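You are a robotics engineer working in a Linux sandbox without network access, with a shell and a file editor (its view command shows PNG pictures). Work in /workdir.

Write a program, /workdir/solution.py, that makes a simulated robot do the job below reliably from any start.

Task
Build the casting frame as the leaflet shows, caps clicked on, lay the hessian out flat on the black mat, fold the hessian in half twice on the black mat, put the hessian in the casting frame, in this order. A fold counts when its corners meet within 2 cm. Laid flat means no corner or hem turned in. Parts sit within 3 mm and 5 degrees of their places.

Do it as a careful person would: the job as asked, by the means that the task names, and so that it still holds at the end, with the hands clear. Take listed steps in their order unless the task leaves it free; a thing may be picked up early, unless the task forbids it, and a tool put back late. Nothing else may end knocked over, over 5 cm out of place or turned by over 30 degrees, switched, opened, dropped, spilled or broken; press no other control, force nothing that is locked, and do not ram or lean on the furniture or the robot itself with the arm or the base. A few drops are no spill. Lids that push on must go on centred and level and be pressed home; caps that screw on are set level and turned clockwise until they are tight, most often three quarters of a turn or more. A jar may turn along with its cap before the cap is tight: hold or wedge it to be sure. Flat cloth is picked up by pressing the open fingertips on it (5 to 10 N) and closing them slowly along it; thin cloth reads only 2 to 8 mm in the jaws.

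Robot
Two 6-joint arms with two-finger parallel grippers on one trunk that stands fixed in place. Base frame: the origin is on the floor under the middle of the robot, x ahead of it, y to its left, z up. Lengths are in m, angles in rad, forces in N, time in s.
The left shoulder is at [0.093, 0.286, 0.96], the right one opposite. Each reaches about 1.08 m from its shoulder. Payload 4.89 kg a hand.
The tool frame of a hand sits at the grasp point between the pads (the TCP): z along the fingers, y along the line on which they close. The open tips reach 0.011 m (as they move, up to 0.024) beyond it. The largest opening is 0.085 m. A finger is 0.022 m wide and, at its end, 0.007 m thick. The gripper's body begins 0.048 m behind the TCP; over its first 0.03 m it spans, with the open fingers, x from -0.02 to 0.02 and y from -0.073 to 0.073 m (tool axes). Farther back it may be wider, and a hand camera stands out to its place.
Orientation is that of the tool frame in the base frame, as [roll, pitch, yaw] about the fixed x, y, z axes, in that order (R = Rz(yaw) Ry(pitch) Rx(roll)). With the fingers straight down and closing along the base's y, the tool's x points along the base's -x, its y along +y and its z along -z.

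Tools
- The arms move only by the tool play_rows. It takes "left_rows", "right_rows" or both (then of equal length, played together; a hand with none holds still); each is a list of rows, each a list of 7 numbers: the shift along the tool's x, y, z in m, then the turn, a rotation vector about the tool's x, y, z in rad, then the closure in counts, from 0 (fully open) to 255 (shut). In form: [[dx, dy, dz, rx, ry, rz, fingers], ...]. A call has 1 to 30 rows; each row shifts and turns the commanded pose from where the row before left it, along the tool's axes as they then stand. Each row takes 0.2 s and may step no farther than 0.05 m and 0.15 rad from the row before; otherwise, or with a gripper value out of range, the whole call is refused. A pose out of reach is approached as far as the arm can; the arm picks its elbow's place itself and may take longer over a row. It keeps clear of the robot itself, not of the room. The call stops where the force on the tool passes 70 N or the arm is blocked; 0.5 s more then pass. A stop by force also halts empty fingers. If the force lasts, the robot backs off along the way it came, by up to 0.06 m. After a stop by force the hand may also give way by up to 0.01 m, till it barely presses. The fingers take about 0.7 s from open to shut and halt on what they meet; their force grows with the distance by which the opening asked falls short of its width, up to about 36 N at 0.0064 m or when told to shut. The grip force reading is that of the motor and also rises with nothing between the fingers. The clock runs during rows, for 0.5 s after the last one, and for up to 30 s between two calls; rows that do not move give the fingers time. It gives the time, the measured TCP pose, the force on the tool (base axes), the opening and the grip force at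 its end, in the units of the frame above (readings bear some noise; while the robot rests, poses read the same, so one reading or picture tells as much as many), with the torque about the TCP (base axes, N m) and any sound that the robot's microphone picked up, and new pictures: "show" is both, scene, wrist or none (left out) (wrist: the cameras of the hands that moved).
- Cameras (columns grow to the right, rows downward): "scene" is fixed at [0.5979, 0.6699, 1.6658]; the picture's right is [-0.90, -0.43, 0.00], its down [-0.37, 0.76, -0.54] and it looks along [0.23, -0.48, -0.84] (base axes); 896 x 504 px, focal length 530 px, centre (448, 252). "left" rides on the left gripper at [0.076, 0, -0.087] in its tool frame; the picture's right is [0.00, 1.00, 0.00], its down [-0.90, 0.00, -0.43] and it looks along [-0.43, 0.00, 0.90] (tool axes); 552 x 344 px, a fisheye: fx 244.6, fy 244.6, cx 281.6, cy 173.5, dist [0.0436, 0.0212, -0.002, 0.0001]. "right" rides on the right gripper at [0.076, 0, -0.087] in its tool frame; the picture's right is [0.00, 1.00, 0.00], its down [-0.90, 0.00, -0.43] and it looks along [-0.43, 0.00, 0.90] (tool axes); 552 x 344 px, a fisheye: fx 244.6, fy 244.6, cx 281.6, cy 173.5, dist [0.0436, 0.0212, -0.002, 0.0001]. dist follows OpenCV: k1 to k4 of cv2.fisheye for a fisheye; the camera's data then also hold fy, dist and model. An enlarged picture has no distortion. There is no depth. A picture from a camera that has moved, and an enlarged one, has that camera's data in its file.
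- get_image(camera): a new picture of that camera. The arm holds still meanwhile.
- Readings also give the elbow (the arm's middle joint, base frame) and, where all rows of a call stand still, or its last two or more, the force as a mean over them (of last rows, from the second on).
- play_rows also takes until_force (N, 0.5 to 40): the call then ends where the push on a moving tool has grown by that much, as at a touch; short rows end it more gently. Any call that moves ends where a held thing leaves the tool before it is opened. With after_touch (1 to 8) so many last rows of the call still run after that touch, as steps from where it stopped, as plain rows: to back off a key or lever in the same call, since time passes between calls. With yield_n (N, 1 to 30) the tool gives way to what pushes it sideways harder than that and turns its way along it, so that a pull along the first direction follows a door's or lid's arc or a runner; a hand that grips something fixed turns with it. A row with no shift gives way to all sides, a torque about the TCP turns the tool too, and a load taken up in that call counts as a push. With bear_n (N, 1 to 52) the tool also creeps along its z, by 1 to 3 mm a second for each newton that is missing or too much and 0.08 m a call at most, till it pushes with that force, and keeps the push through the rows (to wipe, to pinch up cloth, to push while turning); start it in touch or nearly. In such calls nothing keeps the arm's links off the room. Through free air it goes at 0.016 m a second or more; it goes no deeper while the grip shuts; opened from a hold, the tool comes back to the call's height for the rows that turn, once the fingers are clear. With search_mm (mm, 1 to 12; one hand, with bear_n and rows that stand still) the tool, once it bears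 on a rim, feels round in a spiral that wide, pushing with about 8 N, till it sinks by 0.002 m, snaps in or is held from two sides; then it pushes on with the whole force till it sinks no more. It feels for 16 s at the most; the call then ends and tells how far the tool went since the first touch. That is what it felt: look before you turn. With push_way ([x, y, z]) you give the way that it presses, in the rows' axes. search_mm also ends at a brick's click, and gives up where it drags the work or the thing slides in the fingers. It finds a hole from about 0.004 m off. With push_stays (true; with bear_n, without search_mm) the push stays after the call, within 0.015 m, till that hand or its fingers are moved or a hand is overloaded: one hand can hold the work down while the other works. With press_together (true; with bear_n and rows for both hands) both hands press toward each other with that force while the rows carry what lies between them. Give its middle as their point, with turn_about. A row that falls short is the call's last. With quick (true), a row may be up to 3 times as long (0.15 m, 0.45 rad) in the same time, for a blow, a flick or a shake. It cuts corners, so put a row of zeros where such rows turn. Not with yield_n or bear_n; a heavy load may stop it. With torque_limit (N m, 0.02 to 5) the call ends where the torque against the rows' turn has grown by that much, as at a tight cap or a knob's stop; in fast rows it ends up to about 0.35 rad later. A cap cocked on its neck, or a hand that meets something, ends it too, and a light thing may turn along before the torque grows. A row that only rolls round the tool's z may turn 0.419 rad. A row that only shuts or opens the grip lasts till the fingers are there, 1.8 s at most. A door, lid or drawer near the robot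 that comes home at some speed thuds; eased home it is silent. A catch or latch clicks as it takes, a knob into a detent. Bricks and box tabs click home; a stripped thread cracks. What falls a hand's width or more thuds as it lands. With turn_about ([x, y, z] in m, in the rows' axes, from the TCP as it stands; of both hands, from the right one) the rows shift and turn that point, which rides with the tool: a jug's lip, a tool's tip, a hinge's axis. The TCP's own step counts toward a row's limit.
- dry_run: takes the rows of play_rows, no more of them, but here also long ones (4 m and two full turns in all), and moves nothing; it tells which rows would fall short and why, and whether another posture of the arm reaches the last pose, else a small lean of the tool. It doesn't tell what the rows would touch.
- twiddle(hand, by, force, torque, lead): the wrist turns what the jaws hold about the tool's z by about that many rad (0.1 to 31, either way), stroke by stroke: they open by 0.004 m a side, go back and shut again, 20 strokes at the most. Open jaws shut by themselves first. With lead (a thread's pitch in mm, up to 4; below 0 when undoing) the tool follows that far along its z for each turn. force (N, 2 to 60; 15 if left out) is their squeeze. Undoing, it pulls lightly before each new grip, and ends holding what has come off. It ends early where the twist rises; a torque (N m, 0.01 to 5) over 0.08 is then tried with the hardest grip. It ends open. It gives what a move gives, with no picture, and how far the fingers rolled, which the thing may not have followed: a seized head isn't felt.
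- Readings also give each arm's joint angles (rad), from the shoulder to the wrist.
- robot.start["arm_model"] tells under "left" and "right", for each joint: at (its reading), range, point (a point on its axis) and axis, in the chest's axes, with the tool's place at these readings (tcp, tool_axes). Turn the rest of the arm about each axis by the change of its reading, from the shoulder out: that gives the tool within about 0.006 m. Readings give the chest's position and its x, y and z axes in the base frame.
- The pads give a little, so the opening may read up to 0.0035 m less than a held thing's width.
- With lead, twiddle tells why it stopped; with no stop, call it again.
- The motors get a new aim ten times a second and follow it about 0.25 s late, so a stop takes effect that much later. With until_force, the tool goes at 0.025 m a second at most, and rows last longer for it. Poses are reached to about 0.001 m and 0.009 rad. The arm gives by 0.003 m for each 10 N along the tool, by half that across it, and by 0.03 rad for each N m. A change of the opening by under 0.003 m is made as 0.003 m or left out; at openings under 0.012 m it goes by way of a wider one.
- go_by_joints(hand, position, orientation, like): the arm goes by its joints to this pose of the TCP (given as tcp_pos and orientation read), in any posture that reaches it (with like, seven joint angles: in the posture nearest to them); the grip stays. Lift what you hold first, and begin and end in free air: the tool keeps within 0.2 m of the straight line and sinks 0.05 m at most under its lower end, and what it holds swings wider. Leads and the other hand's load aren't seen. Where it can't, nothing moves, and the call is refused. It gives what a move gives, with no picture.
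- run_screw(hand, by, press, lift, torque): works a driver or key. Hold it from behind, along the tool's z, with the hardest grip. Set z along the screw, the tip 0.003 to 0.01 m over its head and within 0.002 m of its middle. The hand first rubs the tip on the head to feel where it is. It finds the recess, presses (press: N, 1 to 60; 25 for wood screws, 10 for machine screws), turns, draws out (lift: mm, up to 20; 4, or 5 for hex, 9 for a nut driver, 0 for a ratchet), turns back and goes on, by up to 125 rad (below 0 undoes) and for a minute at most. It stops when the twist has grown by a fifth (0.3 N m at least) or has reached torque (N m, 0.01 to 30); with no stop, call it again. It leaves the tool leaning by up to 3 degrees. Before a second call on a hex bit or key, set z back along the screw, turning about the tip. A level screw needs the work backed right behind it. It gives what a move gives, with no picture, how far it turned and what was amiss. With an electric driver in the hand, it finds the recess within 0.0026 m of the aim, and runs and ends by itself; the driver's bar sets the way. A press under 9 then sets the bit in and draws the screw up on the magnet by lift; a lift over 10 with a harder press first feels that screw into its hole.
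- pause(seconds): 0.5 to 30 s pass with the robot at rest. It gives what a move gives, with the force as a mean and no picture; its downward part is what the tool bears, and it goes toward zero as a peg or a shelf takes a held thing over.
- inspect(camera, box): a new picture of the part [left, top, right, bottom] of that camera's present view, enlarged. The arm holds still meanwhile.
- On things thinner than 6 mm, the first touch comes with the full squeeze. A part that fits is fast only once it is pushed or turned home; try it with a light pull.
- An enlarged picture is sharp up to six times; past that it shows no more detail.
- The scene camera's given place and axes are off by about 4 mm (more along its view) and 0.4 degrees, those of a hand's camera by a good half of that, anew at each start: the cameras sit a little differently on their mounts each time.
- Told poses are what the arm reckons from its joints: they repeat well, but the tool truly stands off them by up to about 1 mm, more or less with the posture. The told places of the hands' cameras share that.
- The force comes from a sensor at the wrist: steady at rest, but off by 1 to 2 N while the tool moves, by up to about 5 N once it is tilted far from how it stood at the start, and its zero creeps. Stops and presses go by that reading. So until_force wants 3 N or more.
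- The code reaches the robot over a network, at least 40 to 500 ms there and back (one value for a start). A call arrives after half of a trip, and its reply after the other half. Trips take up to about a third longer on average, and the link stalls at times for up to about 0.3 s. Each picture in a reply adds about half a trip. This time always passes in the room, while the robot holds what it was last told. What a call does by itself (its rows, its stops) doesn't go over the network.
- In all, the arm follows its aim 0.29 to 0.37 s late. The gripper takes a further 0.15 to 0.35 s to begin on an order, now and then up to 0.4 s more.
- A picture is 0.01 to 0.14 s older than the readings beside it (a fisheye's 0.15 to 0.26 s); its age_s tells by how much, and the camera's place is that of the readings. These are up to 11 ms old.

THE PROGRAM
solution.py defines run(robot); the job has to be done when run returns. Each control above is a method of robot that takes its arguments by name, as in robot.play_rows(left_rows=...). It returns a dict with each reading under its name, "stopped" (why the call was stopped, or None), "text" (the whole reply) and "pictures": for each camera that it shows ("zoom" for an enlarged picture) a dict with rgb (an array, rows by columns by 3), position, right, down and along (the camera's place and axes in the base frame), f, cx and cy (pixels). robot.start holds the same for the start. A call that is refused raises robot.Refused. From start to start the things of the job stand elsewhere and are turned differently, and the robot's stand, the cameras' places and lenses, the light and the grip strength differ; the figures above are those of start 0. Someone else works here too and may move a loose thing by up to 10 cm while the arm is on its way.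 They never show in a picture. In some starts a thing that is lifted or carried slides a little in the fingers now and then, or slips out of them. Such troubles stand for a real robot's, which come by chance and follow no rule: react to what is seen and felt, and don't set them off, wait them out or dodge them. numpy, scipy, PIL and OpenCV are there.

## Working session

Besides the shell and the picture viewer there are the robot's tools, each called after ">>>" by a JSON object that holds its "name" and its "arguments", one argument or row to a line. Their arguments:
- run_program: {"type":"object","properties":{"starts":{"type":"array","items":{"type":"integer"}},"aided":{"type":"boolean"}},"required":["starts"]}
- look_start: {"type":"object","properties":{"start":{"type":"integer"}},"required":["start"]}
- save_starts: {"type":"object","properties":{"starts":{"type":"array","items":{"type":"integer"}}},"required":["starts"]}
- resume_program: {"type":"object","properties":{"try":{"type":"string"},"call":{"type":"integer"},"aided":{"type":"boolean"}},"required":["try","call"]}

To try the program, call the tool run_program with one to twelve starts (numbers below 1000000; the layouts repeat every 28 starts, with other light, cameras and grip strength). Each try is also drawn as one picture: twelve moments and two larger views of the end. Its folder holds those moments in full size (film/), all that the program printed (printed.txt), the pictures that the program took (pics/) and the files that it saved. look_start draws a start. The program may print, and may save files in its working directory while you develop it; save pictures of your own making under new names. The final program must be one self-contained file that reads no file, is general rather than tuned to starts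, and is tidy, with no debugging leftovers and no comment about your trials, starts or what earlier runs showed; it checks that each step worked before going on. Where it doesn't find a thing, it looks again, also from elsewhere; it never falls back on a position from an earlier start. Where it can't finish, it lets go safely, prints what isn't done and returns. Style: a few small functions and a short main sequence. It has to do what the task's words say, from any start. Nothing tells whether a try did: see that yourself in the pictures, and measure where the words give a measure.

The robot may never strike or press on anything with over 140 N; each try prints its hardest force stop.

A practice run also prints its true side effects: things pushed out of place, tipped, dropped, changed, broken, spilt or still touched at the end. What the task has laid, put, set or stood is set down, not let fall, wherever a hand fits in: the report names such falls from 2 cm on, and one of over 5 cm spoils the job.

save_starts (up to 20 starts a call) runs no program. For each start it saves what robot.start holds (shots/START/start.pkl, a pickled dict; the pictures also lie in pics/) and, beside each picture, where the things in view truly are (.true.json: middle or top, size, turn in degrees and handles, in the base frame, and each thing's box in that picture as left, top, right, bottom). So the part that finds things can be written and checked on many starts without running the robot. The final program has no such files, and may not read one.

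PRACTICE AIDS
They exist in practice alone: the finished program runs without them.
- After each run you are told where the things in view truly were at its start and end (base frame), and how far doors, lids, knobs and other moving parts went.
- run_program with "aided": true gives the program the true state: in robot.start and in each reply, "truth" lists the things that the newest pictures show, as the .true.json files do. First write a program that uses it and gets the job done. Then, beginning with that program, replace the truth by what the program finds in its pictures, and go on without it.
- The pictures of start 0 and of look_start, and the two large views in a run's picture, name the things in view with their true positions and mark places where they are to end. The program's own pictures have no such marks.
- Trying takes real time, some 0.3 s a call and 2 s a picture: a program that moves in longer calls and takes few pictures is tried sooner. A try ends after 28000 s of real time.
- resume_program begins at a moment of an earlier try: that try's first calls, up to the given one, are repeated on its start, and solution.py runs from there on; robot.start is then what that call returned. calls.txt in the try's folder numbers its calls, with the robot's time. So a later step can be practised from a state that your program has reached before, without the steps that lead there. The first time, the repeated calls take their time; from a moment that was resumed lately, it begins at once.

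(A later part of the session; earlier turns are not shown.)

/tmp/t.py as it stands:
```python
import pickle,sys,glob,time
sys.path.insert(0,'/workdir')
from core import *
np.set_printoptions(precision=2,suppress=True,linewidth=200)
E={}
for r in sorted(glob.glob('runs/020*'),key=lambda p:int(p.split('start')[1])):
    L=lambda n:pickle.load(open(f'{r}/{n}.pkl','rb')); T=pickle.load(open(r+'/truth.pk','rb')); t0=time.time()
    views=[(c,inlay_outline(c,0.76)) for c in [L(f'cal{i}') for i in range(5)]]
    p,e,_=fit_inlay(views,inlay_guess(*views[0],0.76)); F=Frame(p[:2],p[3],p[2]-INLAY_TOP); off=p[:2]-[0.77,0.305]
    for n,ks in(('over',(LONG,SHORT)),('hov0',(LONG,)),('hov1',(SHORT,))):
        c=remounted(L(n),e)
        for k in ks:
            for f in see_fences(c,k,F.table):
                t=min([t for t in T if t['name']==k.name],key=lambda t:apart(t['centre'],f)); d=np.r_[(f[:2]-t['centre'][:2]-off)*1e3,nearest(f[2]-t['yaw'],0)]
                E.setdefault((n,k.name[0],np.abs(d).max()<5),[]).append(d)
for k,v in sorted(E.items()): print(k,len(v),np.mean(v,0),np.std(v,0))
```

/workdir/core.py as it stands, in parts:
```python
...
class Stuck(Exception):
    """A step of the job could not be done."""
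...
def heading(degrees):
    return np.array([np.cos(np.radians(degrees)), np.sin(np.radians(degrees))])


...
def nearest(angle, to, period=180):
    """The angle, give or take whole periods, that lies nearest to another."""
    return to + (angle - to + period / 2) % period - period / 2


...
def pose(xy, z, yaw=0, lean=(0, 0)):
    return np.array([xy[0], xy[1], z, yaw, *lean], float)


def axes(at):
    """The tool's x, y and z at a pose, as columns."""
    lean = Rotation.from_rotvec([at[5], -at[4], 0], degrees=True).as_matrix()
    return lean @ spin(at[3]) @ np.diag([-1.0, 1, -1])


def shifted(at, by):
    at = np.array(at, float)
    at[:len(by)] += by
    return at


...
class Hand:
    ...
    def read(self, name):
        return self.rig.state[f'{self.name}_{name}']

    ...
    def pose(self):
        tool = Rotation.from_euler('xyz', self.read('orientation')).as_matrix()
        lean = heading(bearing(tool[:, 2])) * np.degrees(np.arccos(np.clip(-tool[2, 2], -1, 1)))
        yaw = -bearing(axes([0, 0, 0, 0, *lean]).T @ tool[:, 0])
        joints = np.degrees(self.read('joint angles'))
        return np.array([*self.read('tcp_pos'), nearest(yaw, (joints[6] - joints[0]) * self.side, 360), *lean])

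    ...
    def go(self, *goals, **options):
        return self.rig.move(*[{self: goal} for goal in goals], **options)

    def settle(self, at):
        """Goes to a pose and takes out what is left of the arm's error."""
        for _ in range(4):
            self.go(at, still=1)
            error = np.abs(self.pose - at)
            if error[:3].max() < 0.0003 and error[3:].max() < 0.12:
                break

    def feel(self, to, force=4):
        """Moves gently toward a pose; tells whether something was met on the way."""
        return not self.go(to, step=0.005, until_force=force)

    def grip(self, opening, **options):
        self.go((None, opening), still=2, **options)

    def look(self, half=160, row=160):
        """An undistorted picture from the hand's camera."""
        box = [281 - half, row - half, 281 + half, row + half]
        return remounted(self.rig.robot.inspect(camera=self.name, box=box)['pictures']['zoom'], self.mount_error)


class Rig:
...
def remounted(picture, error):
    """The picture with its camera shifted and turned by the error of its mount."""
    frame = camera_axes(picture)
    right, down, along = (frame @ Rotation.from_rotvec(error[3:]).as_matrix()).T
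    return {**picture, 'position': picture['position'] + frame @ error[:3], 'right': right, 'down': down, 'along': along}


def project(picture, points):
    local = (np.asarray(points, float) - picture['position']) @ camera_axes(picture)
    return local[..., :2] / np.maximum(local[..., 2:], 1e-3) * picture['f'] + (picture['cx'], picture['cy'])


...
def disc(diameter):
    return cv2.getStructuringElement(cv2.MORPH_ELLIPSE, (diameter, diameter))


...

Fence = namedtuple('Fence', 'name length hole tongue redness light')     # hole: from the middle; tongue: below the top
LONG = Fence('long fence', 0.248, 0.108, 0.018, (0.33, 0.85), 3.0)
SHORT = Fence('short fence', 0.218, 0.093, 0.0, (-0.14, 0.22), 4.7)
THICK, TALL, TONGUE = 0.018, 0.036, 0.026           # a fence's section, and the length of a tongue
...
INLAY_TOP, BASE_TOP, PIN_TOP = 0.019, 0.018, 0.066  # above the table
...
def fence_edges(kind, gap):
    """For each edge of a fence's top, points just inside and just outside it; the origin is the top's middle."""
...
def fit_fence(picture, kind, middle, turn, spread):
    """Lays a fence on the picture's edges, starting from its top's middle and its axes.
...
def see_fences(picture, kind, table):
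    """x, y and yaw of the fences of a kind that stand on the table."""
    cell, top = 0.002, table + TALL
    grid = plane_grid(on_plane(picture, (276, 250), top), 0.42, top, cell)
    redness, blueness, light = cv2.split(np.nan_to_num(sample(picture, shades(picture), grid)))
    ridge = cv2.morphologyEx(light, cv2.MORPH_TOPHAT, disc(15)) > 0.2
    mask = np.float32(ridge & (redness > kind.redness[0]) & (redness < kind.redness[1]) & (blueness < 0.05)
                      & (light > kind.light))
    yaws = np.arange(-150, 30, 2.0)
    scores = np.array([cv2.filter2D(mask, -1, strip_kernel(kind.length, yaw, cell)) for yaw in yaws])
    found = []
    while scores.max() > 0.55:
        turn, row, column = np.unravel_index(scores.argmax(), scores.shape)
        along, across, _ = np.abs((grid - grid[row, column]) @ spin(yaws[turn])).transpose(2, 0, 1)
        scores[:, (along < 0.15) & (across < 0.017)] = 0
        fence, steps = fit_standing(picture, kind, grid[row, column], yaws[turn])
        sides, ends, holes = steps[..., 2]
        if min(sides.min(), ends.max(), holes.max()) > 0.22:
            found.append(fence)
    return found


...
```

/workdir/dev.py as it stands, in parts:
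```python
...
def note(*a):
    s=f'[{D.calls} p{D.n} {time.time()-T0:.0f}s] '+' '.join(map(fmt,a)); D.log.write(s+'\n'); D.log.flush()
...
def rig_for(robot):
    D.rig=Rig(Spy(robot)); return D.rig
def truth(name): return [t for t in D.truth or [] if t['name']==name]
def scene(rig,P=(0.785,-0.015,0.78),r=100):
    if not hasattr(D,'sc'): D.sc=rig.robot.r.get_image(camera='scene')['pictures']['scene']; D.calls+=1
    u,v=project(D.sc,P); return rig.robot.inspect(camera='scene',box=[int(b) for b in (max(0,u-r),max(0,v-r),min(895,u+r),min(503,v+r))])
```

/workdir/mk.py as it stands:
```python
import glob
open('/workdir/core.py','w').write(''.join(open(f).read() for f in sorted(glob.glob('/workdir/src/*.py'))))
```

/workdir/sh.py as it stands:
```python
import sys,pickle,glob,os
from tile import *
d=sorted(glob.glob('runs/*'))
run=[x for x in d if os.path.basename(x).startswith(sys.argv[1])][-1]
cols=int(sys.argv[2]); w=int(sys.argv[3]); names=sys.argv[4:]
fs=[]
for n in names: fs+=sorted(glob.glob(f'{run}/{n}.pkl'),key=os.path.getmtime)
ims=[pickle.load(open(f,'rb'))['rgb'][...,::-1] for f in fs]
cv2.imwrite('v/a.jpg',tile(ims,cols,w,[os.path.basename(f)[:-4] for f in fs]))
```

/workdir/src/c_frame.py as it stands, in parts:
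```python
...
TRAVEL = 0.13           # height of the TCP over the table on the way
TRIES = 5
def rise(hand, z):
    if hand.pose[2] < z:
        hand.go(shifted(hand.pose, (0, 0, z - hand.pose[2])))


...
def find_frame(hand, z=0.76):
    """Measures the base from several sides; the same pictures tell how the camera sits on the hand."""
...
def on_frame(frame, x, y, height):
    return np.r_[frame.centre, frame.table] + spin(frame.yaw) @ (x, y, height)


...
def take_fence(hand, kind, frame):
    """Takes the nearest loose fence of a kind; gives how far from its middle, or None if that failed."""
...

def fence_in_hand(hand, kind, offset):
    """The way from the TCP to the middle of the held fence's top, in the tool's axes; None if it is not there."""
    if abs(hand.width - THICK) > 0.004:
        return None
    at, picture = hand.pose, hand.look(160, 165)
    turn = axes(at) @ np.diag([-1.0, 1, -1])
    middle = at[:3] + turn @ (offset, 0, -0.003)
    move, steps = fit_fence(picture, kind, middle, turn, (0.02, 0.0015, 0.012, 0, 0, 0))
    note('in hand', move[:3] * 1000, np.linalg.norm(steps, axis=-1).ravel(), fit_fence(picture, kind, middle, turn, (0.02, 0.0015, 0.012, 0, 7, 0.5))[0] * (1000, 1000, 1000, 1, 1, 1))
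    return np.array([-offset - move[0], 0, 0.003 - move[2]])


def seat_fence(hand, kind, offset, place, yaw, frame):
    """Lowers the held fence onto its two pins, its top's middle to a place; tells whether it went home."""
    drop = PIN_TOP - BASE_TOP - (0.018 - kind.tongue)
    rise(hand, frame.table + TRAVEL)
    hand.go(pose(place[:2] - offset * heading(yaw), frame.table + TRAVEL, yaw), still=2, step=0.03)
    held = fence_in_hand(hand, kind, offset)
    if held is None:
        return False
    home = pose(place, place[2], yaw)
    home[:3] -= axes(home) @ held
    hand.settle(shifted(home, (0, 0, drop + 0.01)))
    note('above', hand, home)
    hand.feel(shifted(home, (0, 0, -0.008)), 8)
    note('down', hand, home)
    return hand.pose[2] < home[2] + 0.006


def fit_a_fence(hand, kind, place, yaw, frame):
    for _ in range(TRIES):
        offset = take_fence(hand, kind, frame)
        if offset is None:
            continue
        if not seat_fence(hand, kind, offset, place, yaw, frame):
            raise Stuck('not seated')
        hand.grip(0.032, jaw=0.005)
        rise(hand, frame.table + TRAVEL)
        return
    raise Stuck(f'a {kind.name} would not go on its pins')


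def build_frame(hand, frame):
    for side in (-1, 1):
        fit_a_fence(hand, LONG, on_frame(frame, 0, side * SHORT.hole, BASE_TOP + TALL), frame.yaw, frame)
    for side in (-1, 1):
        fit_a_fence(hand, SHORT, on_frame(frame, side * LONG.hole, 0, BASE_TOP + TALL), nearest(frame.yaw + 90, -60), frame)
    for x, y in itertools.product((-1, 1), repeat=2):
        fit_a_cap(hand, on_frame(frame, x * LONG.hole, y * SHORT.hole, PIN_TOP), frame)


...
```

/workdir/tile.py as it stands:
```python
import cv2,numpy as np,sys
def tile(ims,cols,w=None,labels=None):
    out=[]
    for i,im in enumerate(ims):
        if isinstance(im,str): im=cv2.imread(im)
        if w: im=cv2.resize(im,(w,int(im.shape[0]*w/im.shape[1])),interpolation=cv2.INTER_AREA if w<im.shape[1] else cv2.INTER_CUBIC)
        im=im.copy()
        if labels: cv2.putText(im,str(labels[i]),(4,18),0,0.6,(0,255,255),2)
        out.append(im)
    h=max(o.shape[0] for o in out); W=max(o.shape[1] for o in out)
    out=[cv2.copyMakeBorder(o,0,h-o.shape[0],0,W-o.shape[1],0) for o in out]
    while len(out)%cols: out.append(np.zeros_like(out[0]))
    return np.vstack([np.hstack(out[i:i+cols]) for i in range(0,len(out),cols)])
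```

>>> {"name": "run_program", "arguments": {
  "starts": [21],
  "aided": true
}}

```text
start 21: the program crashed; ended at 100 s after 44 calls; force stops 0; side effects: cf long1 is still touched; picture: runs/022_start21/film.png
truly, at the start (base frame, m): long fence middle [0.946, 0.31, 0.758], turned -91.0 degrees; short fence middle [0.978, 0.024, 0.758], turned -88.0 degrees; long fence middle [1.039, 0.287, 0.758], turned -100.0 degrees; short fence middle [1.049, 0.033, 0.758], turned -98.0 degrees; pin cap middle [0.649, 0.495, 0.749], turned 20.0 degrees; pin cap middle [0.707, 0.483, 0.749], turned 19.0 degrees; pin cap middle [0.924, 0.462, 0.749], turned -29.0 degrees; pin cap middle [0.762, 0.505, 0.749], turned 15.0 degrees; hessian middle [0.782, -0.016, 0.759], its own corners [[0.764, 0.093, 0.743], [0.796, -0.004, 0.743], [0.867, -0.114, 0.743], [0.679, -0.031, 0.743]], 35% lying open; black mat top [0.785, -0.015, 0.742], turned -90.0 degrees; casting frame top [0.77, 0.305, 0.761], turned -90.0 degrees; red peg middle [0.79, -0.26, 0.748], turned -95.0 degrees; yellow peg middle [0.85, -0.26, 0.748], turned -86.0 degrees
truly, at the end (base frame, m): long fence middle [0.77, 0.212, 0.776], turned 0.0 degrees; short fence middle [0.978, 0.024, 0.758], turned -88.0 degrees; long fence middle [0.771, 0.398, 0.82], turned 0.0 degrees; short fence middle [1.049, 0.033, 0.758], turned -98.0 degrees; pin cap middle [0.649, 0.495, 0.749], turned 20.0 degrees; pin cap middle [0.707, 0.483, 0.749], turned 19.0 degrees; pin cap middle [0.924, 0.462, 0.749], turned -29.0 degrees; pin cap middle [0.762, 0.505, 0.749], turned 15.0 degrees; hessian middle [0.782, -0.016, 0.759], its own corners [[0.764, 0.093, 0.743], [0.796, -0.004, 0.743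], [0.867, -0.114, 0.743], [0.679, -0.031, 0.743]], 35% lying open; black mat top [0.785, -0.015, 0.742], turned -90.0 degrees; casting frame top [0.77, 0.305, 0.761], turned -90.0 degrees; red peg middle [0.79, -0.26, 0.748], turned -95.0 degrees; yellow peg middle [0.85, -0.26, 0.748], turned -86.0 degrees
Traceback (most recent call last):
  File "solution.py", line 7, in run
    build_frame(L,F)
    ~~~~~~~~~~~^^^^^
  File "/workdir/core.py", line 499, in build_frame
    fit_a_fence(hand, LONG, on_frame(frame, 0, side * SHORT.hole, BASE_TOP + TALL), frame.yaw, frame)
    ~~~~~~~~~~~^^^^^^^^^^^^^^^^^^^^^^^^^^^^^^^^^^^^^^^^^^^^^^^^^^^^^^^^^^^^^^^^^^^^^^^^^^^^^^^^^^^^^^
  File "/workdir/core.py", line 490, in fit_a_fence
    raise Stuck('not seated')
core.Stuck: not seated
```

```bash
cd /workdir && cat runs/022*/log.txt
```

```text
[13 p6 18s] frame [ 0.7706  0.3058  0.7602 -0.0077] [-1.6023  0.1291  1.9067 -0.2576 -0.3252  0.0215] 0.0005
[17 p8 27s] fence [  0.9476   0.3104 -90.7825] [  0.9463   0.342    0.7787 -90.657    0.      -0.    ] 0.0260
[20 p8 32s] gripped L[0.948  0.3426 0.7787][-90.8  -0.1   0.4] F[-1.0, 0.5, 0.6] T[-0.27, -0.04, -0.08] w=0.018
[23 p9 38s] in hand [ 0.5181 -0.2084 -5.6227] [0.5936 0.3217 0.2498 1.0594 0.6241 0.4749] [ 2.5909 -0.1404 -7.1545  0.      4.1676  0.2391]
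[27 p9 42s] above L[0.7387 0.2131 0.8616][-0.   0.1 -0. ] F[-0.4, 0.5, -0.3] T[-0.06, -0.02, 0.01] w=0.018 [ 0.7381  0.2128  0.8038 -0.0077  0.      0.    ]
[28 p9 45s] down L[0.7376 0.2127 0.7967][-0.  -0.1 -0.1] F[0.2, 0.8, 1.5] T[-0.11, 0.16, 0.0] w=0.018 [ 0.7381  0.2128  0.8038 -0.0077  0.      0.    ]
[34 p11 55s] fence [  1.0399   0.2878 -99.8623] [  1.0398   0.3193   0.7794 -99.6823  17.7436  -3.0273] 0.0325
[37 p11 61s] gripped L[1.0408 0.3207 0.7804][-99.7  17.9  -3.3] F[-0.9, 0.8, -0.2] T[-0.09, -0.17, -0.01] w=0.018
[40 p12 66s] in hand [-0.717   0.0821 -8.8374] [0.81   0.6043 0.0578 0.9299 0.7806 0.6365] [ 1.9846 -0.6075 -7.6829  0.      4.1811 -0.2898]
[43 p12 70s] above L[0.7393 0.3987 0.8648][-0.1  0.1 -0.1] F[-0.3, 0.6, -1.5] T[-0.06, -0.01, -0.01] w=0.018 [ 0.7393  0.3988  0.807  -0.0077  0.      0.    ]
[44 p12 71s] down L[0.7384 0.3989 0.841 ][-0.1  0.1 -0.1] F[-2.2, 0.8, -1.3] T[-0.08, -0.01, 0.0] w=0.018 [ 0.7393  0.3988  0.807  -0.0077  0.      0.    ]
```

```bash
cd /workdir && cat > /tmp/t2.py <<'EOF'
import pickle,sys,glob,time
sys.path.insert(0,'/workdir')
from core import *
class R: pass
ims=[]
for n in ('p009','p012'):
    c=pickle.load(open(f'runs/022_start21/{n}.pkl','rb')); r=R(); r.start=c['read']; h=Rig(r).left; at=h.pose; c=remounted(c,c['err'])
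    print(at,[t for t in c['truth'] if t['name']=='long fence'])
    A=axes(at)@np.diag([-1,1,-1])
    P=at[:3]+A@(0.032,0,-0.003)+fence_edges(LONG,0).reshape(-1,3)@A.T
    im=cv2.resize(np.uint8(255*(c['rgb'][...,::-1]/255)**0.6),None,fx=2,fy=2)
    for u in project(c,P): cv2.circle(im,np.int32(u*2+0.5),1,(0,255,0),-1)
    ims.append(im[100:,400:740])
cv2.imwrite('v/a.jpg',np.hstack(ims))
EOF
python3 /tmp/t2.py
```

```text
[ 0.7383      0.2132      0.8704     -0.0340478   0.11453736 -0.09132029] [{'name': 'long fence', 'centre': [0.771, 0.212, 0.85], 'size': [0.248, 0.018, 0.036], 'yaw': 0.0, 'tilt': 1, 'foot_top_z': [0.831, 0.87]}, {'name': 'long fence', 'centre': [1.039, 0.287, 0.758], 'size': [0.248, 0.018, 0.036], 'yaw': -100.0, 'tilt': 0, 'foot_top_z': [0.74, 0.776]}]
[ 0.7389      0.4006      0.8693     -0.09143483  0.2290373  -0.09161747] [{'name': 'long fence', 'centre': [0.77, 0.212, 0.776], 'size': [0.248, 0.018, 0.036], 'yaw': 0.0, 'tilt': 0, 'foot_top_z': [0.758, 0.794]}, {'name': 'long fence', 'centre': [0.771, 0.399, 0.848], 'size': [0.248, 0.018, 0.036], 'yaw': 0.0, 'tilt': 0, 'foot_top_z': [0.83, 0.866]}]
```

View /workdir/v/a.jpg

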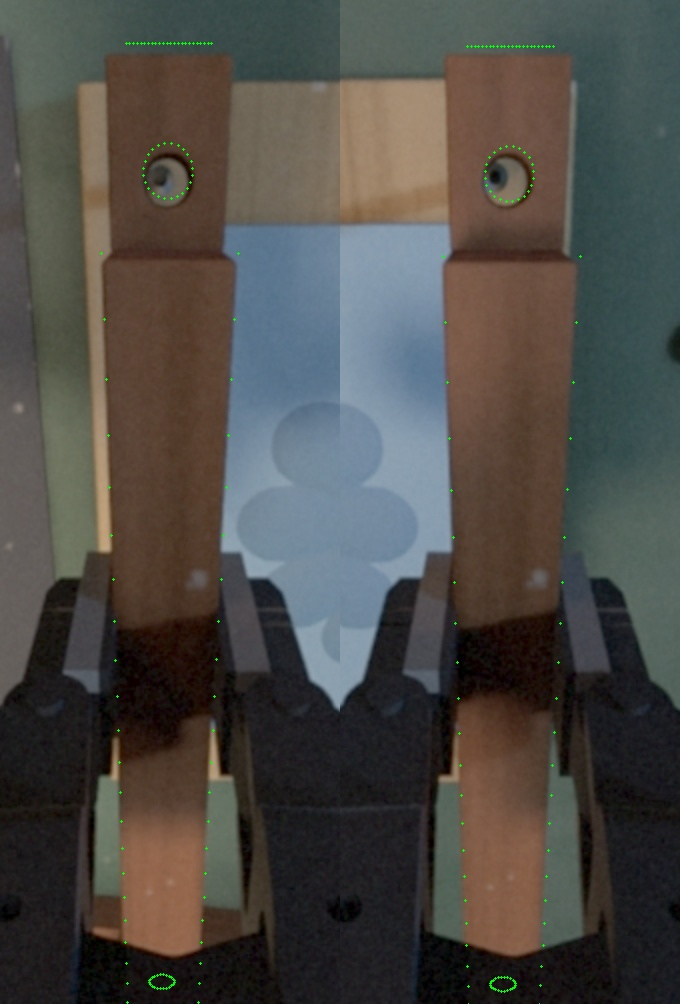

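```bash
cd /workdir && python3 - <<'EOF'
s=open('src/c_frame.py').read()
a=s.index('def fence_in_hand'); b=s.index('def fit_a_fence')
s=s[:a]+'''def fence_in_hand(hand, kind, offset):
    """How far the held fence's middle lies from the TCP along the fence; None if it is not there."""
    if abs(hand.width - THICK) > 0.004:
        return None
    at, turn = hand.pose, axes(hand.pose) @ np.diag([-1.0, 1, -1])
    move, steps = fit_fence(hand.look(100, 100), kind, at[:3] + turn @ (offset, 0, -0.003), turn, (0.02, 0.0015, 0.01, 0, 0, 0))
    note('in hand', move[:3] * 1000, np.linalg.norm(steps, axis=-1).ravel(), [(t['centre'], t['tilt']) for t in truth(kind.name)])
    return offset + move[0]


def push_on(hand, home, force, slack):
    """Lowers the held part onto a pin, feeling round for it if need be; tells whether it got near home."""
    beyond = shifted(home, (0, 0, -0.012))
    hand.feel(beyond, force)
    note('down', hand, home)
    if hand.pose[2] > home[2] + slack:
        hand.go(hand.pose, still=2, bear_n=force, search_mm=4)
        note('search', hand, hand.rig.state['text'][:400])
        hand.feel(pose(hand.pose, beyond[2], home[3]), force)
        note('down', hand, home)
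    return hand.pose[2] < home[2] + slack


def seat_fence(hand, kind, offset, place, yaw, frame):
    """Lowers the held fence onto its two pins, its top's middle to a place; tells whether it went home."""
    rise(hand, frame.table + TRAVEL)
    hand.go(pose(place[:2] - offset * heading(yaw), frame.table + TRAVEL, yaw), still=2, step=0.03)
    offset = fence_in_hand(hand, kind, offset)
    if offset is None:
        return False
    home = pose(place[:2] - offset * heading(yaw), place[2] + 0.003, yaw)
    hand.settle(shifted(home, (0, 0, 0.04 + kind.tongue)))
    note('above', hand, home)
    return push_on(hand, home, 14, 0.012)


'''+s[b:]
open('src/c_frame.py','w').write(s)
EOF
echo "core.truth=truth" >> dev.py; python3 mk.py
```

```text
(no output)
```

>>> {"name": "run_program", "arguments": {
  "starts": [21],
  "aided": true
}}

```text
start 21: the program crashed; ended at 189 s after 78 calls; force stops 0; side effects: cf short1 is still touched; picture: runs/023_start21/film.png
truly, at the start (base frame, m): long fence middle [0.946, 0.31, 0.758], turned -91.0 degrees; short fence middle [0.978, 0.024, 0.758], turned -88.0 degrees; long fence middle [1.039, 0.287, 0.758], turned -100.0 degrees; short fence middle [1.049, 0.033, 0.758], turned -98.0 degrees; pin cap middle [0.649, 0.495, 0.749], turned 20.0 degrees; pin cap middle [0.707, 0.483, 0.749], turned 19.0 degrees; pin cap middle [0.924, 0.462, 0.749], turned -29.0 degrees; pin cap middle [0.762, 0.505, 0.749], turned 15.0 degrees; hessian middle [0.782, -0.016, 0.759], its own corners [[0.764, 0.093, 0.743], [0.796, -0.004, 0.743], [0.867, -0.114, 0.743], [0.679, -0.031, 0.743]], 35% lying open; black mat top [0.785, -0.015, 0.742], turned -90.0 degrees; casting frame top [0.77, 0.305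, 0.761], turned -90.0 degrees; red peg middle [0.79, -0.26, 0.748], turned -95.0 degrees; yellow peg middle [0.85, -0.26, 0.748], turned -86.0 degrees
truly, at the end (base frame, m): long fence middle [0.771, 0.212, 0.776], turned 0.0 degrees; short fence middle [0.663, 0.305, 0.787], turned -90.0 degrees; long fence middle [0.771, 0.398, 0.776], turned 0.0 degrees; short fence middle [0.881, 0.304, 0.799], turned -88.0 degrees; pin cap middle [0.649, 0.495, 0.749], turned 20.0 degrees; pin cap middle [0.707, 0.483, 0.749], turned 19.0 degrees; pin cap middle [0.924, 0.462, 0.749], turned -29.0 degrees; pin cap middle [0.762, 0.505, 0.749], turned 15.0 degrees; hessian middle [0.782, -0.016, 0.759], its own corners [[0.764, 0.093, 0.743], [0.796, -0.004, 0.743], [0.867, -0.114, 0.743], [0.679, -0.031, 0.743]], 35% lying open; black mat top [0.785, -0.015, 0.742], turned -90.0 degrees; casting frame top [0.77, 0.305, 0.761], turned -90.0 degrees; casting frame leaflet middle [1.19, 0.276, 0.873], turned -89.0 degrees; red peg middle [0.79, -0.26, 0.748], turned -95.0 degrees; yellow peg middle [0.85, -0.26, 0.748], turned -86.0 degrees
Traceback (most recent call last):
  File "solution.py", line 7, in run
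    build_frame(L,F)
    ~~~~~~~~~~~^^^^^
  File "/workdir/core.py", line 508, in build_frame
    fit_a_fence(hand, SHORT, on_frame(frame, side * LONG.hole, 0, BASE_TOP + TALL), nearest(frame.yaw + 90, -60), frame)
    ~~~~~~~~~~~^^^^^^^^^^^^^^^^^^^^^^^^^^^^^^^^^^^^^^^^^^^^^^^^^^^^^^^^^^^^^^^^^^^^^^^^^^^^^^^^^^^^^^^^^^^^^^^^^^^^^^^^^
  File "/workdir/core.py", line 497, in fit_a_fence
    raise Stuck('not seated')
core.Stuck: not seated
```

```bash
cd /workdir && cat runs/023*/log.txt | cut -c1-330
```

```text
[13 p6 16s] frame [ 0.7706  0.3057  0.7602 -0.0276] [-1.6449 -0.0173  1.8157 -0.7289 -0.2304  0.4558] 0.0005
[17 p8 27s] fence [  0.9476   0.3105 -90.7615] [  0.9465   0.3421   0.7787 -90.7625   0.      -0.    ] 0.0260
[20 p8 33s] gripped L[0.9481 0.3428 0.7788][-90.9  -0.1   0.2] F[-0.3, 0.3, 0.4] T[-0.07, -0.02, 0.01] w=0.018
[23 p9 41s] in hand [-0.1464 -0.1889 -7.9979] [0.3105 0.2438 0.     1.051  0.     0.5378] [([0.772, 0.212, 0.85], 0), ([1.039, 0.287, 0.758], 0)]
[27 p9 47s] above L[0.7386 0.2124 0.8563][ 0.1 -0.2  0.3] F[0.0, 0.4, -1.0] T[-0.05, 0.04, 0.0] w=0.018 [ 0.7387  0.2128  0.7982 -0.0276  0.      0.    ]
[28 p9 51s] down L[0.7385 0.2126 0.7968][0.2 0.1 0. ] F[-0.4, 0.6, -0.6] T[-0.06, 0.0, 0.0] w=0.018 [ 0.7387  0.2128  0.7982 -0.0276  0.      0.    ]
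[34 p11 62s] fence [  1.0399   0.2879 -99.8859] [  1.0396   0.3192   0.7795 -99.7129  17.742   -3.0368] 0.0325
[37 p11 68s] gripped L[1.0409 0.3204 0.7806][-99.5  18.1  -2.9] F[-0.8, 1.4, 1.6] T[-0.17, -0.18, -0.07] w=0.018
[40 p12 74s] in hand [-0.3706  0.225  -8.2292] [0.3869 0.2627 0.     0.9174 0.     0.7888] [([0.771, 0.212, 0.776], 0), ([0.771, 0.398, 0.85], 1)]
[44 p12 79s] above L[0.7394 0.399  0.856 ][-0.   0.1 -0.2] F[-0.1, 0.8, -1.3] T[-0.11, 0.03, 0.01] w=0.018 [ 0.739   0.3988  0.7982 -0.0276  0.      0.    ]
[45 p12 82s] down L[0.7383 0.3985 0.7974][-0.   0.1  0.1] F[-5.2, -0.1, 1.0] T[-0.1, -0.25, 0.04] w=0.018 [ 0.739   0.3988  0.7982 -0.0276  0.      0.    ]
[51 p14 93s] fence [  0.979    0.0248 -87.9279] [  0.9724   0.0409   0.7797 -87.9359  20.9864   0.7564] 0.0334
[54 p14 98s] gripped L[0.9725 0.0415 0.7808][-88.2  21.    0.5] F[-0.8, 1.0, -0.5] T[-0.14, -0.12, -0.06] w=0.018
[57 p15 104s] in hand [ 0.9451 -0.0065  5.3716] [0.205  0.3951 0.     1.2227 0.     1.5159] [([0.662, 0.305, 0.848], 1), ([1.049, 0.033, 0.758], 0)]
[58 p15 106s] above L[0.6628 0.3238 0.8383][-90.    0.1   0. ] F[-0.6, 0.2, -0.6] T[-0.02, -0.06, 0.01] w=0.018 [  0.6626   0.3237   0.7982 -90.0276   0.       0.    ]
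[59 p15 108s] down L[0.6628 0.3227 0.8094][-90.   -0.    0.4] F[-1.2, -2.6, 1.6] T[-0.17, 0.03, 0.03] w=0.018 [  0.6626   0.3237   0.7982 -90.0276   0.       0.    ]
[65 p17 120s] fence [  1.0493   0.034  -97.5488] [  1.0452   0.0943   0.7804 -97.5017  36.6833  -4.8306] 0.0370
[68 p17 126s] gripped L[1.0462 0.0947 0.785 ][-97.3  37.2  -4.9] F[-2.2, 2.3, 5.6] T[-0.33, -0.36, -0.19] w=0.0184
[71 p18 132s] in hand [-5.8435  0.6552  1.5491] [0.063  0.0538 0.     1.1428 0.     2.0489] [([0.663, 0.305, 0.787], 5), ([0.879, 0.305, 0.837], 3)]
[75 p18 136s] above L[0.8793 0.3595 0.8375][-90.   -0.2   0.1] F[-0.6, 0.9, -0.9] T[-0.08, -0.09, 0.01] w=0.0184 [  0.8786   0.3598   0.7982 -90.0276   0.       0.    ]
[76 p18 138s] down L[0.8796 0.3595 0.8361][-90.   -0.2   0.1] F[-0.1, 1.1, 0.8] T[0.04, -0.05, 0.0] w=0.018 [  0.8786   0.3598   0.7982 -90.0276   0.       0.    ]
[77 p18 145s]    * {'stopped': 'stopped in row 3 (left hand): it sank and bears again, or is held from two sides; the commanded pose is now the measured one', 'the left tool went since the first touch': [0.0001, 0.0071, -0.0083], 'stopped in row 3 (left hand)': 'it sank and bears again, or is held from two sides; the 
[77 p18 145s] search L[0.8794 0.3668 0.828 ][-88.1  -0.8  -2.4] F[0.1, 1.8, 1.8] T[-0.1, -0.01, 0.02] w=0.018 time_s: 186.7left_tcp_pos: [0.8794, 0.3668, 0.828]left_orientation: [-3.126, 0.042, 1.604]left_force: [0.1, 1.8, 1.8]left_mean force: [-0.59, 2.08, 6.76]left_ft_torque: [-0.1, -0.01, 0.02]left_grip_width: 0.018left_gripp
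[78 p18 147s] down L[0.8794 0.3667 0.8279][-88.3  -0.4  -2.2] F[0.2, 0.3, 1.6] T[0.01, -0.05, 0.0] w=0.018 [  0.8786   0.3598   0.7982 -90.0276   0.       0.    ]
```

```bash
cd /workdir && python3 - <<'EOF'
s=open('src/c_frame.py').read()
a=s.index('def push_on'); b=s.index('def build_frame')
s=s[:a]+'''def jiggle(hand, about, radius, force):
    """Circles round a place while bearing down lightly."""
    circle = [pose(about[:2] + radius * heading(angle), hand.pose[2], about[3]) for angle in range(0, 721, 45)]
    hand.go(*circle, pose(about, hand.pose[2], about[3]), still=1, bear_n=force)


def lower_on_pins(hand, home, slack):
    """Lowers the held part, jiggling it where it catches; tells whether it got near home."""
    for radius in (0.0015, 0.002, 0.003, 0.004, None):
        hand.feel(shifted(home, (0, 0, -0.012)), 5)
        note('down', hand, home, [(t['centre'], t['tilt']) for t in truth('short fence')])
        if hand.pose[2] < home[2] + slack:
            return True
        if radius:
            jiggle(hand, home, radius, 4)
            note('jiggled', hand)
    return False


def seat_fence(hand, kind, offset, place, yaw, frame):
    """Lowers the held fence onto its two pins, its top's middle to a place; tells whether it went home."""
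    hand.go(pose(place[:2] - offset * heading(yaw), frame.table + TRAVEL, yaw), still=2, step=0.03)
    offset = fence_in_hand(hand, kind, offset)
    if offset is None:
        return False
    home = pose(place[:2] - offset * heading(yaw), place[2] + 0.002, yaw)
    hand.settle(shifted(home, (0, 0, 0.044 + kind.tongue)))
    note('above', hand, home)
    return lower_on_pins(hand, home, 0.004)


def set_down(hand, at, table):
    """Stands the held part on the table and lets go."""
    rise(hand, table + 0.075)
    hand.go(shifted(at, (0, 0, hand.pose[2] - at[2])), shifted(at, (0, 0, 0.03)), step=0.03)
    hand.feel(shifted(at, (0, 0, -0.015)), 10)
    note('set down', hand)
    hand.grip(0.04, jaw=0.004)
    rise(hand, table + TRAVEL)


def fit_a_fence(hand, kind, place, yaw, frame):
    for _ in range(TRIES):
        offset = take_fence(hand, kind, frame)
        if offset is None:
            continue
        if np.hypot(*hand.pose[4:]) < 28:
            rise(hand, frame.table + TRAVEL)
            if seat_fence(hand, kind, offset, place, yaw, frame):
                hand.grip(0.032, jaw=0.005)
                rise(hand, frame.table + TRAVEL)
                return
            raise Stuck('not seated')
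        across = nearest(frame.yaw + 90, -60)
        set_down(hand, pose(on_frame(frame, 0.168, 0, 0)[:2] - offset * heading(across), frame.table + TALL, across), frame.table)
    raise Stuck(f'a {kind.name} would not go on its pins')


'''+s[b:]
s=s.replace("on_frame(frame, 0, side * SHORT.hole, BASE_TOP + TALL)","on_frame(frame, 0, side * (SHORT.hole + 0.0004), BASE_TOP + TALL)").replace("on_frame(frame, side * LONG.hole, 0, BASE_TOP + TALL)","on_frame(frame, side * (LONG.hole + 0.0007), 0, BASE_TOP + TALL)")
open('src/c_frame.py','w').write(s)
EOF
python3 mk.py; cat > solution.py <<'EOF'
import sys; sys.path.insert(0,'/workdir')
from dev import *
def run(robot):
    g=rig_for(robot); L,R=g.left,g.right
    try:
        R.go(pose((0.55,-0.35),1.05,0))
        F=find_frame(L)
        build_frame(L,F)
    except Stuck as e: print(e)
    scene(g,(0.77,0.305,0.78),80)
EOF
```

```text
(no output)
```

>>> {"name": "run_program", "arguments": {
  "starts": [21],
  "aided": true
}}

```text
start 21: the program ran to its end; ended at 262 s after 104 calls; force stops 0; side effects: none; picture: runs/024_start21/film.png
truly, at the start (base frame, m): long fence middle [0.946, 0.31, 0.758], turned -91.0 degrees; short fence middle [0.978, 0.024, 0.758], turned -88.0 degrees; long fence middle [1.039, 0.287, 0.758], turned -100.0 degrees; short fence middle [1.049, 0.033, 0.758], turned -98.0 degrees; pin cap middle [0.649, 0.495, 0.749], turned 20.0 degrees; pin cap middle [0.707, 0.483, 0.749], turned 19.0 degrees; pin cap middle [0.924, 0.462, 0.749], turned -29.0 degrees; pin cap middle [0.762, 0.505, 0.749], turned 15.0 degrees; hessian middle [0.782, -0.016, 0.759], its own corners [[0.764, 0.093, 0.743], [0.796, -0.004, 0.743], [0.867, -0.114, 0.743], [0.679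, -0.031, 0.743]], 35% lying open; black mat top [0.785, -0.015, 0.742], turned -90.0 degrees; casting frame top [0.77, 0.305, 0.761], turned -90.0 degrees; red peg middle [0.79, -0.26, 0.748], turned -95.0 degrees; yellow peg middle [0.85, -0.26, 0.748], turned -86.0 degrees
truly, at the end (base frame, m): long fence middle [0.771, 0.211, 0.776], turned 0.0 degrees; short fence middle [0.662, 0.306, 0.776], turned -90.0 degrees; long fence middle [0.771, 0.398, 0.776], turned 0.0 degrees; short fence middle [0.938, 0.305, 0.758], turned -90.0 degrees; pin cap middle [0.649, 0.495, 0.749], turned 20.0 degrees; pin cap middle [0.707, 0.483, 0.749], turned 19.0 degrees; pin cap middle [0.924, 0.462, 0.749], turned -29.0 degrees; pin cap middle [0.762, 0.505, 0.749], turned 15.0 degrees; hessian middle [0.782, -0.016, 0.759], its own corners [[0.764, 0.093, 0.743], [0.796, -0.004, 0.743], [0.867, -0.114, 0.743], [0.679, -0.031, 0.743]], 35% lying open; black mat top [0.785, -0.015, 0.742], turned -90.0 degrees; casting frame top [0.77, 0.305, 0.761], turned -90.0 degrees; casting frame leaflet middle [1.19, 0.276, 0.873], turned -89.0 degrees; red peg middle [0.79, -0.26, 0.748], turned -95.0 degrees; yellow peg middle [0.85, -0.26, 0.748], turned -86.0 degrees
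a short fence would not go on its pins
```

```bash
cd /workdir && cat runs/024*/log.txt | cut -c1-260 | grep -v 'fence\|above'
```

```text
[13 p6 18s] frame [ 0.7706  0.3057  0.7606 -0.0118] [-1.5259  0.0013  1.4822 -1.1113 -0.6185  0.1558] 0.0004
[20 p8 38s] gripped L[0.9481 0.3423 0.7795][-90.8   0.1   0.1] F[-0.5, 0.7, 0.5] T[-0.07, -0.07, -0.02] w=0.018
[23 p9 47s] in hand [-0.8208 -0.1914 -6.9686] [0.3092 0.1809 0.     1.0392 0.     0.4131] [([0.77, 0.211, 0.852], 0), ([1.039, 0.287, 0.758], 0)]
[28 p9 55s] down L[0.7392 0.2126 0.8409][-0.2 -0.1  0.2] F[-2.2, 1.8, -1.1] T[-0.11, 0.13, 0.15] w=0.018 [ 0.7394  0.2123  0.7976 -0.0118  0.      0.    ] [([0.978, 0.024, 0.758], 0), ([1.049, 0.033, 0.758], 0)]
[29 p9 60s] jiggled L[0.739  0.2122 0.8294][ 0.1 -0.1 -0.2] F[-4.0, 1.0, 1.2] T[-0.04, 0.03, 0.05] w=0.018
[30 p9 61s] down L[0.7392 0.212  0.8229][ 0.1  0.  -0.2] F[-0.1, 0.9, -1.5] T[-0.05, 0.02, 0.04] w=0.018 [ 0.7394  0.2123  0.7976 -0.0118  0.      0.    ] [([0.978, 0.024, 0.758], 0), ([1.049, 0.033, 0.758], 0)]
[31 p9 66s] jiggled L[0.7391 0.2122 0.8121][ 0.1 -0.1 -0.2] F[-3.2, 1.0, -0.6] T[-0.13, 0.01, 0.04] w=0.018
[32 p9 67s] down L[0.7392 0.2124 0.8044][ 0.1 -0.1 -0.3] F[-3.0, 0.2, -1.9] T[-0.07, 0.08, 0.0] w=0.018 [ 0.7394  0.2123  0.7976 -0.0118  0.      0.    ] [([0.978, 0.024, 0.758], 0), ([1.049, 0.033, 0.758], 0)]
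[33 p9 72s] jiggled L[0.7393 0.2121 0.7973][-0.1 -0.2  0.3] F[-6.6, 0.7, 2.4] T[-0.16, 0.21, 0.18] w=0.018
[34 p9 74s] down L[0.7393 0.2122 0.7972][-0.1 -0.1  0.1] F[-2.8, 0.2, 0.9] T[-0.08, 0.27, 0.0] w=0.018 [ 0.7394  0.2123  0.7976 -0.0118  0.      0.    ] [([0.978, 0.024, 0.758], 0), ([1.049, 0.033, 0.758], 0)]
[43 p11 93s] gripped L[1.0408 0.3211 0.7805][-99.8  17.6  -3. ] F[-0.5, 0.7, -0.5] T[-0.16, -0.09, -0.01] w=0.018
[46 p12 99s] in hand [ 0.0589  0.6905 -8.4079] [0.3625 0.2613 0.     0.9214 0.     0.5806] [([0.771, 0.211, 0.776], 0), ([0.772, 0.399, 0.849], 1)]
[51 p12 106s] down L[0.7377 0.3991 0.7973][-0.2  0.1 -0.1] F[-0.1, 0.5, 0.3] T[-0.09, -0.11, -0.02] w=0.018 [ 0.7386  0.3991  0.7976 -0.0118  0.      0.    ] [([0.978, 0.024, 0.758], 0), ([1.049, 0.033, 0.758], 0)]
[60 p14 122s] gripped L[0.9729 0.0419 0.7814][-87.8  20.8   0.7] F[-0.8, 0.9, 2.4] T[-0.13, -0.14, -0.06] w=0.018
[63 p15 127s] in hand [1.7434 0.6416 6.9444] [0.16   0.3947 0.     1.2404 0.     1.5542] [([0.662, 0.306, 0.848], 0), ([1.049, 0.033, 0.758], 0)]
[68 p15 133s] down L[0.6616 0.3236 0.8243][-90.   0.   0.] F[-0.6, -2.9, -2.1] T[-0.09, 0.03, 0.08] w=0.018 [  0.6619   0.3245   0.7976 -90.0118   0.       0.    ] [([0.662, 0.306, 0.802], 0), ([1.049, 0.033, 0.758], 0)]
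[69 p15 136s] jiggled L[0.6628 0.3235 0.8175][-89.8   0.1  -0.4] F[-0.9, -5.4, 1.3] T[-0.31, -0.09, -0.04] w=0.018
[70 p15 137s] down L[0.6621 0.3237 0.8085][-89.9   0.   -0.3] F[0.5, -3.3, -2.9] T[-0.13, -0.04, 0.01] w=0.018 [  0.6619   0.3245   0.7976 -90.0118   0.       0.    ] [([0.662, 0.306, 0.786], 0), ([1.049, 0.033, 0.758], 0)]
[71 p15 141s] jiggled L[0.6623 0.3235 0.803 ][-90.    0.1  -0.1] F[0.3, -11.2, 1.9] T[-0.25, -0.09, 0.04] w=0.018
[72 p15 142s] down L[0.6619 0.3236 0.7989][-90.1   0.1  -0.2] F[-0.9, -0.3, 0.4] T[-0.14, -0.1, -0.01] w=0.018 [  0.6619   0.3245   0.7976 -90.0118   0.       0.    ] [([0.662, 0.306, 0.776], 0), ([1.049, 0.033, 0.758], 0)]
[81 p17 158s] gripped L[1.0464 0.0948 0.7856][-97.6  37.5  -5.1] F[-3.5, 2.2, 5.5] T[-0.23, -0.37, -0.2] w=0.018
[84 p17 164s] set down L[0.9388 0.3661 0.7906][-90.1   0.1  -0. ] F[-1.0, 1.5, 2.1] T[-0.2, -0.11, 0.02] w=0.018
```

```bash
cd /workdir && tail -5 runs/024*/log.txt | cut -c1-260; ls runs/024*/p0*.pkl | tail -3; python3 sh.py 024 4 400 p017 p018 p019 p020
```

```text
[71 p15 141s] jiggled L[0.6623 0.3235 0.803 ][-90.    0.1  -0.1] F[0.3, -11.2, 1.9] T[-0.25, -0.09, 0.04] w=0.018
[72 p15 142s] down L[0.6619 0.3236 0.7989][-90.1   0.1  -0.2] F[-0.9, -0.3, 0.4] T[-0.14, -0.1, -0.01] w=0.018 [  0.6619   0.3245   0.7976 -90.0118   0.       0.    ] [([0.662, 0.306, 0.776], 0), ([1.049, 0.033, 0.758], 0)]
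[78 p17 152s] fence [  1.0493   0.0341 -97.4975] [  1.0455   0.0941   0.7808 -97.4665  36.6863  -4.808 ] 0.0370
[81 p17 158s] gripped L[1.0464 0.0948 0.7856][-97.6  37.5  -5.1] F[-3.5, 2.2, 5.5] T[-0.23, -0.37, -0.2] w=0.018
[84 p17 164s] set down L[0.9388 0.3661 0.7906][-90.1   0.1  -0. ] F[-1.0, 1.5, 2.1] T[-0.2, -0.11, 0.02] w=0.018
runs/024_start21/p024.pkl
runs/024_start21/p025.pkl
runs/024_start21/p026.pkl
```

View /workdir/v/a.jpg

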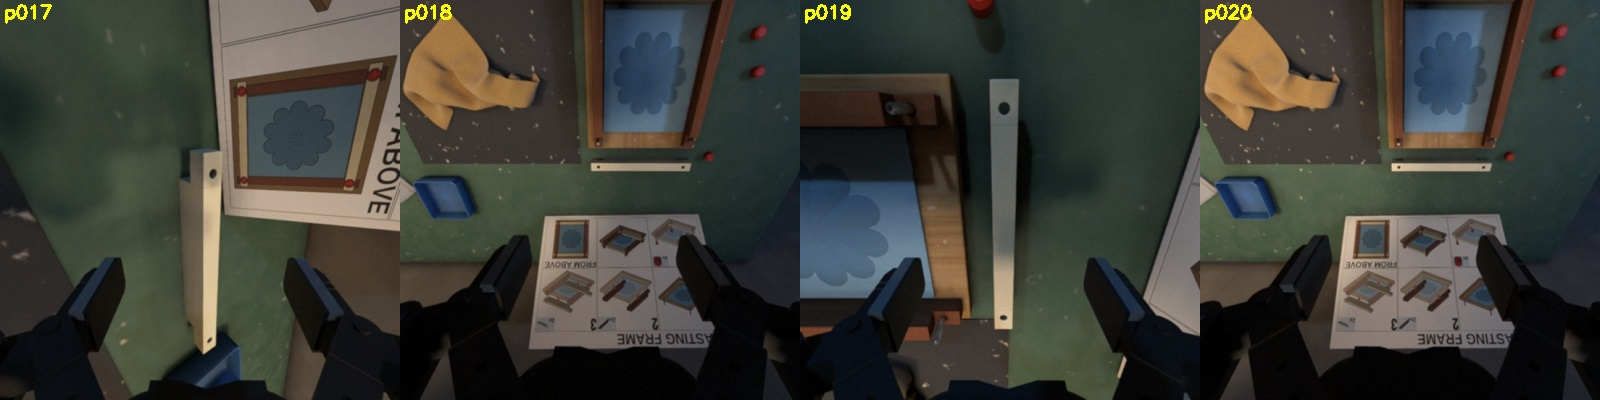

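```bash
cd /workdir && python3 - <<'EOF'
s=open('src/b_see.py').read()
s=s.replace("tongue redness light')","tongue redness contrast')").replace("(0.33, 0.85), 3.0)","(0.2, 0.85), 0.2)").replace("(-0.14, 0.22), 4.7)","(-0.35, 0.22), 0.4)")
s=s.replace("""disc(15)) > 0.2
    mask = np.float32(ridge & (redness > kind.redness[0]) & (redness < kind.redness[1]) & (blueness < 0.05)
                      & (light > kind.light))""","""disc(15)) > kind.contrast
    mask = np.float32(ridge & (redness > kind.redness[0]) & (redness < kind.redness[1]) & (blueness < 0.2))""")
open('src/b_see.py','w').write(s)
s=open('src/c_frame.py').read()
s=s.replace("hand.feel(shifted(home, (0, 0, -0.012)), 5)","hand.feel(shifted(home, (0, 0, -0.012)), 12)").replace("jiggle(hand, home, radius, 4)","jiggle(hand, home, radius, 6)").replace("(0.0015, 0.002, 0.003, 0.004, None)","(0.002, 0.002, 0.003, 0.004, None)")
open('src/c_frame.py','w').write(s)
EOF
python3 mk.py; time python3 /tmp/t.py; python3 - <<'EOF'
import sys,pickle; sys.path.insert(0,'/workdir')
from core import *
for n,k in (('p017',SHORT),('p019',SHORT),('p008',LONG),('p011',LONG)):
    c=pickle.load(open(f'/workdir/runs/024_start21/{n}.pkl','rb')); print(see_fences(remounted(c,c['err']),k,0.741))
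EOF
```

```text
('hov0', 'l', np.True_) 23 [-0.3  -0.11  0.08] [0.53 0.42 0.31]
('hov1', 's', np.False_) 1 [ 183.5  -140.38   39.75] [0. 0. 0.]
('hov1', 's', np.True_) 25 [-0.17 -0.62  0.16] [0.58 0.95 0.31]
('over', 'l', np.True_) 24 [-0.5  -0.61  0.16] [1.04 0.97 0.26]
('over', 's', np.True_) 24 [ 0.3  -0.25  0.11] [1.09 0.97 0.25]
[array([ 1.04976343e+00,  3.38684162e-02, -9.75093744e+01])]
[array([  0.9394414 ,   0.30580682, -90.27053645])]
[array([  0.94767258,   0.3104896 , -90.81000937]), array([  1.04020642,   0.28784249, -99.87413992])]
[array([  1.03962935,   0.28795842, -99.87428259])]
real	1m5.076s
user	1m2.557s
sys	0m4.613s
```

>>> {"name": "run_program", "arguments": {
  "starts": [9],
  "aided": true
}}

```text
start 9: the program ran to its end; ended at 332 s after 180 calls; force stops 0; side effects: none; picture: runs/025_start9/film.png
truly, at the start (base frame, m): long fence middle [0.958, 0.301, 0.758], turned -90.0 degrees; short fence middle [0.987, 0.039, 0.758], turned -95.0 degrees; long fence middle [0.993, 0.302, 0.758], turned -90.0 degrees; short fence middle [1.03, 0.02, 0.758], turned -90.0 degrees; pin cap middle [0.662, 0.451, 0.749], turned 19.0 degrees; pin cap middle [0.716, 0.491, 0.749], turned 28.0 degrees; pin cap middle [0.801, 0.481, 0.749], turned -32.0 degrees; pin cap middle [0.843, 0.459, 0.749], turned 21.0 degrees; hessian middle [0.782, -0.016, 0.759], its own corners [[0.764, 0.093, 0.743], [0.796, -0.004, 0.743], [0.867, -0.114, 0.743], [0.679, -0.031, 0.743]], 35% lying open; black mat top [0.785, -0.015, 0.742], turned -90.0 degrees; casting frame top [0.77, 0.305, 0.761], turned -90.0 degrees; red peg middle [0.79, -0.26, 0.748], turned -95.0 degrees; yellow peg middle [0.85, -0.26, 0.748], turned -86.0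 degrees
truly, at the end (base frame, m): long fence middle [0.769, 0.212, 0.776], turned 0.0 degrees; short fence middle [0.662, 0.306, 0.776], turned -90.0 degrees; long fence middle [0.771, 0.399, 0.776], turned 0.0 degrees; short fence middle [0.879, 0.305, 0.776], turned -90.0 degrees; pin cap middle [0.662, 0.212, 0.803], turned 23.0 degrees; pin cap middle [0.716, 0.491, 0.749], turned 28.0 degrees; pin cap middle [0.801, 0.481, 0.749], turned -32.0 degrees; pin cap middle [0.843, 0.459, 0.749], turned 21.0 degrees; hessian middle [0.782, -0.016, 0.759], its own corners [[0.764, 0.093, 0.743], [0.796, -0.004, 0.743], [0.867, -0.114, 0.743], [0.679, -0.031, 0.743]], 35% lying open; black mat top [0.785, -0.015, 0.742], turned -90.0 degrees; casting frame top [0.77, 0.305, 0.761], turned -90.0 degrees; red peg middle [0.79, -0.26, 0.748], turned -95.0 degrees; yellow peg middle [0.85, -0.26, 0.748], turned -86.0 degrees
```

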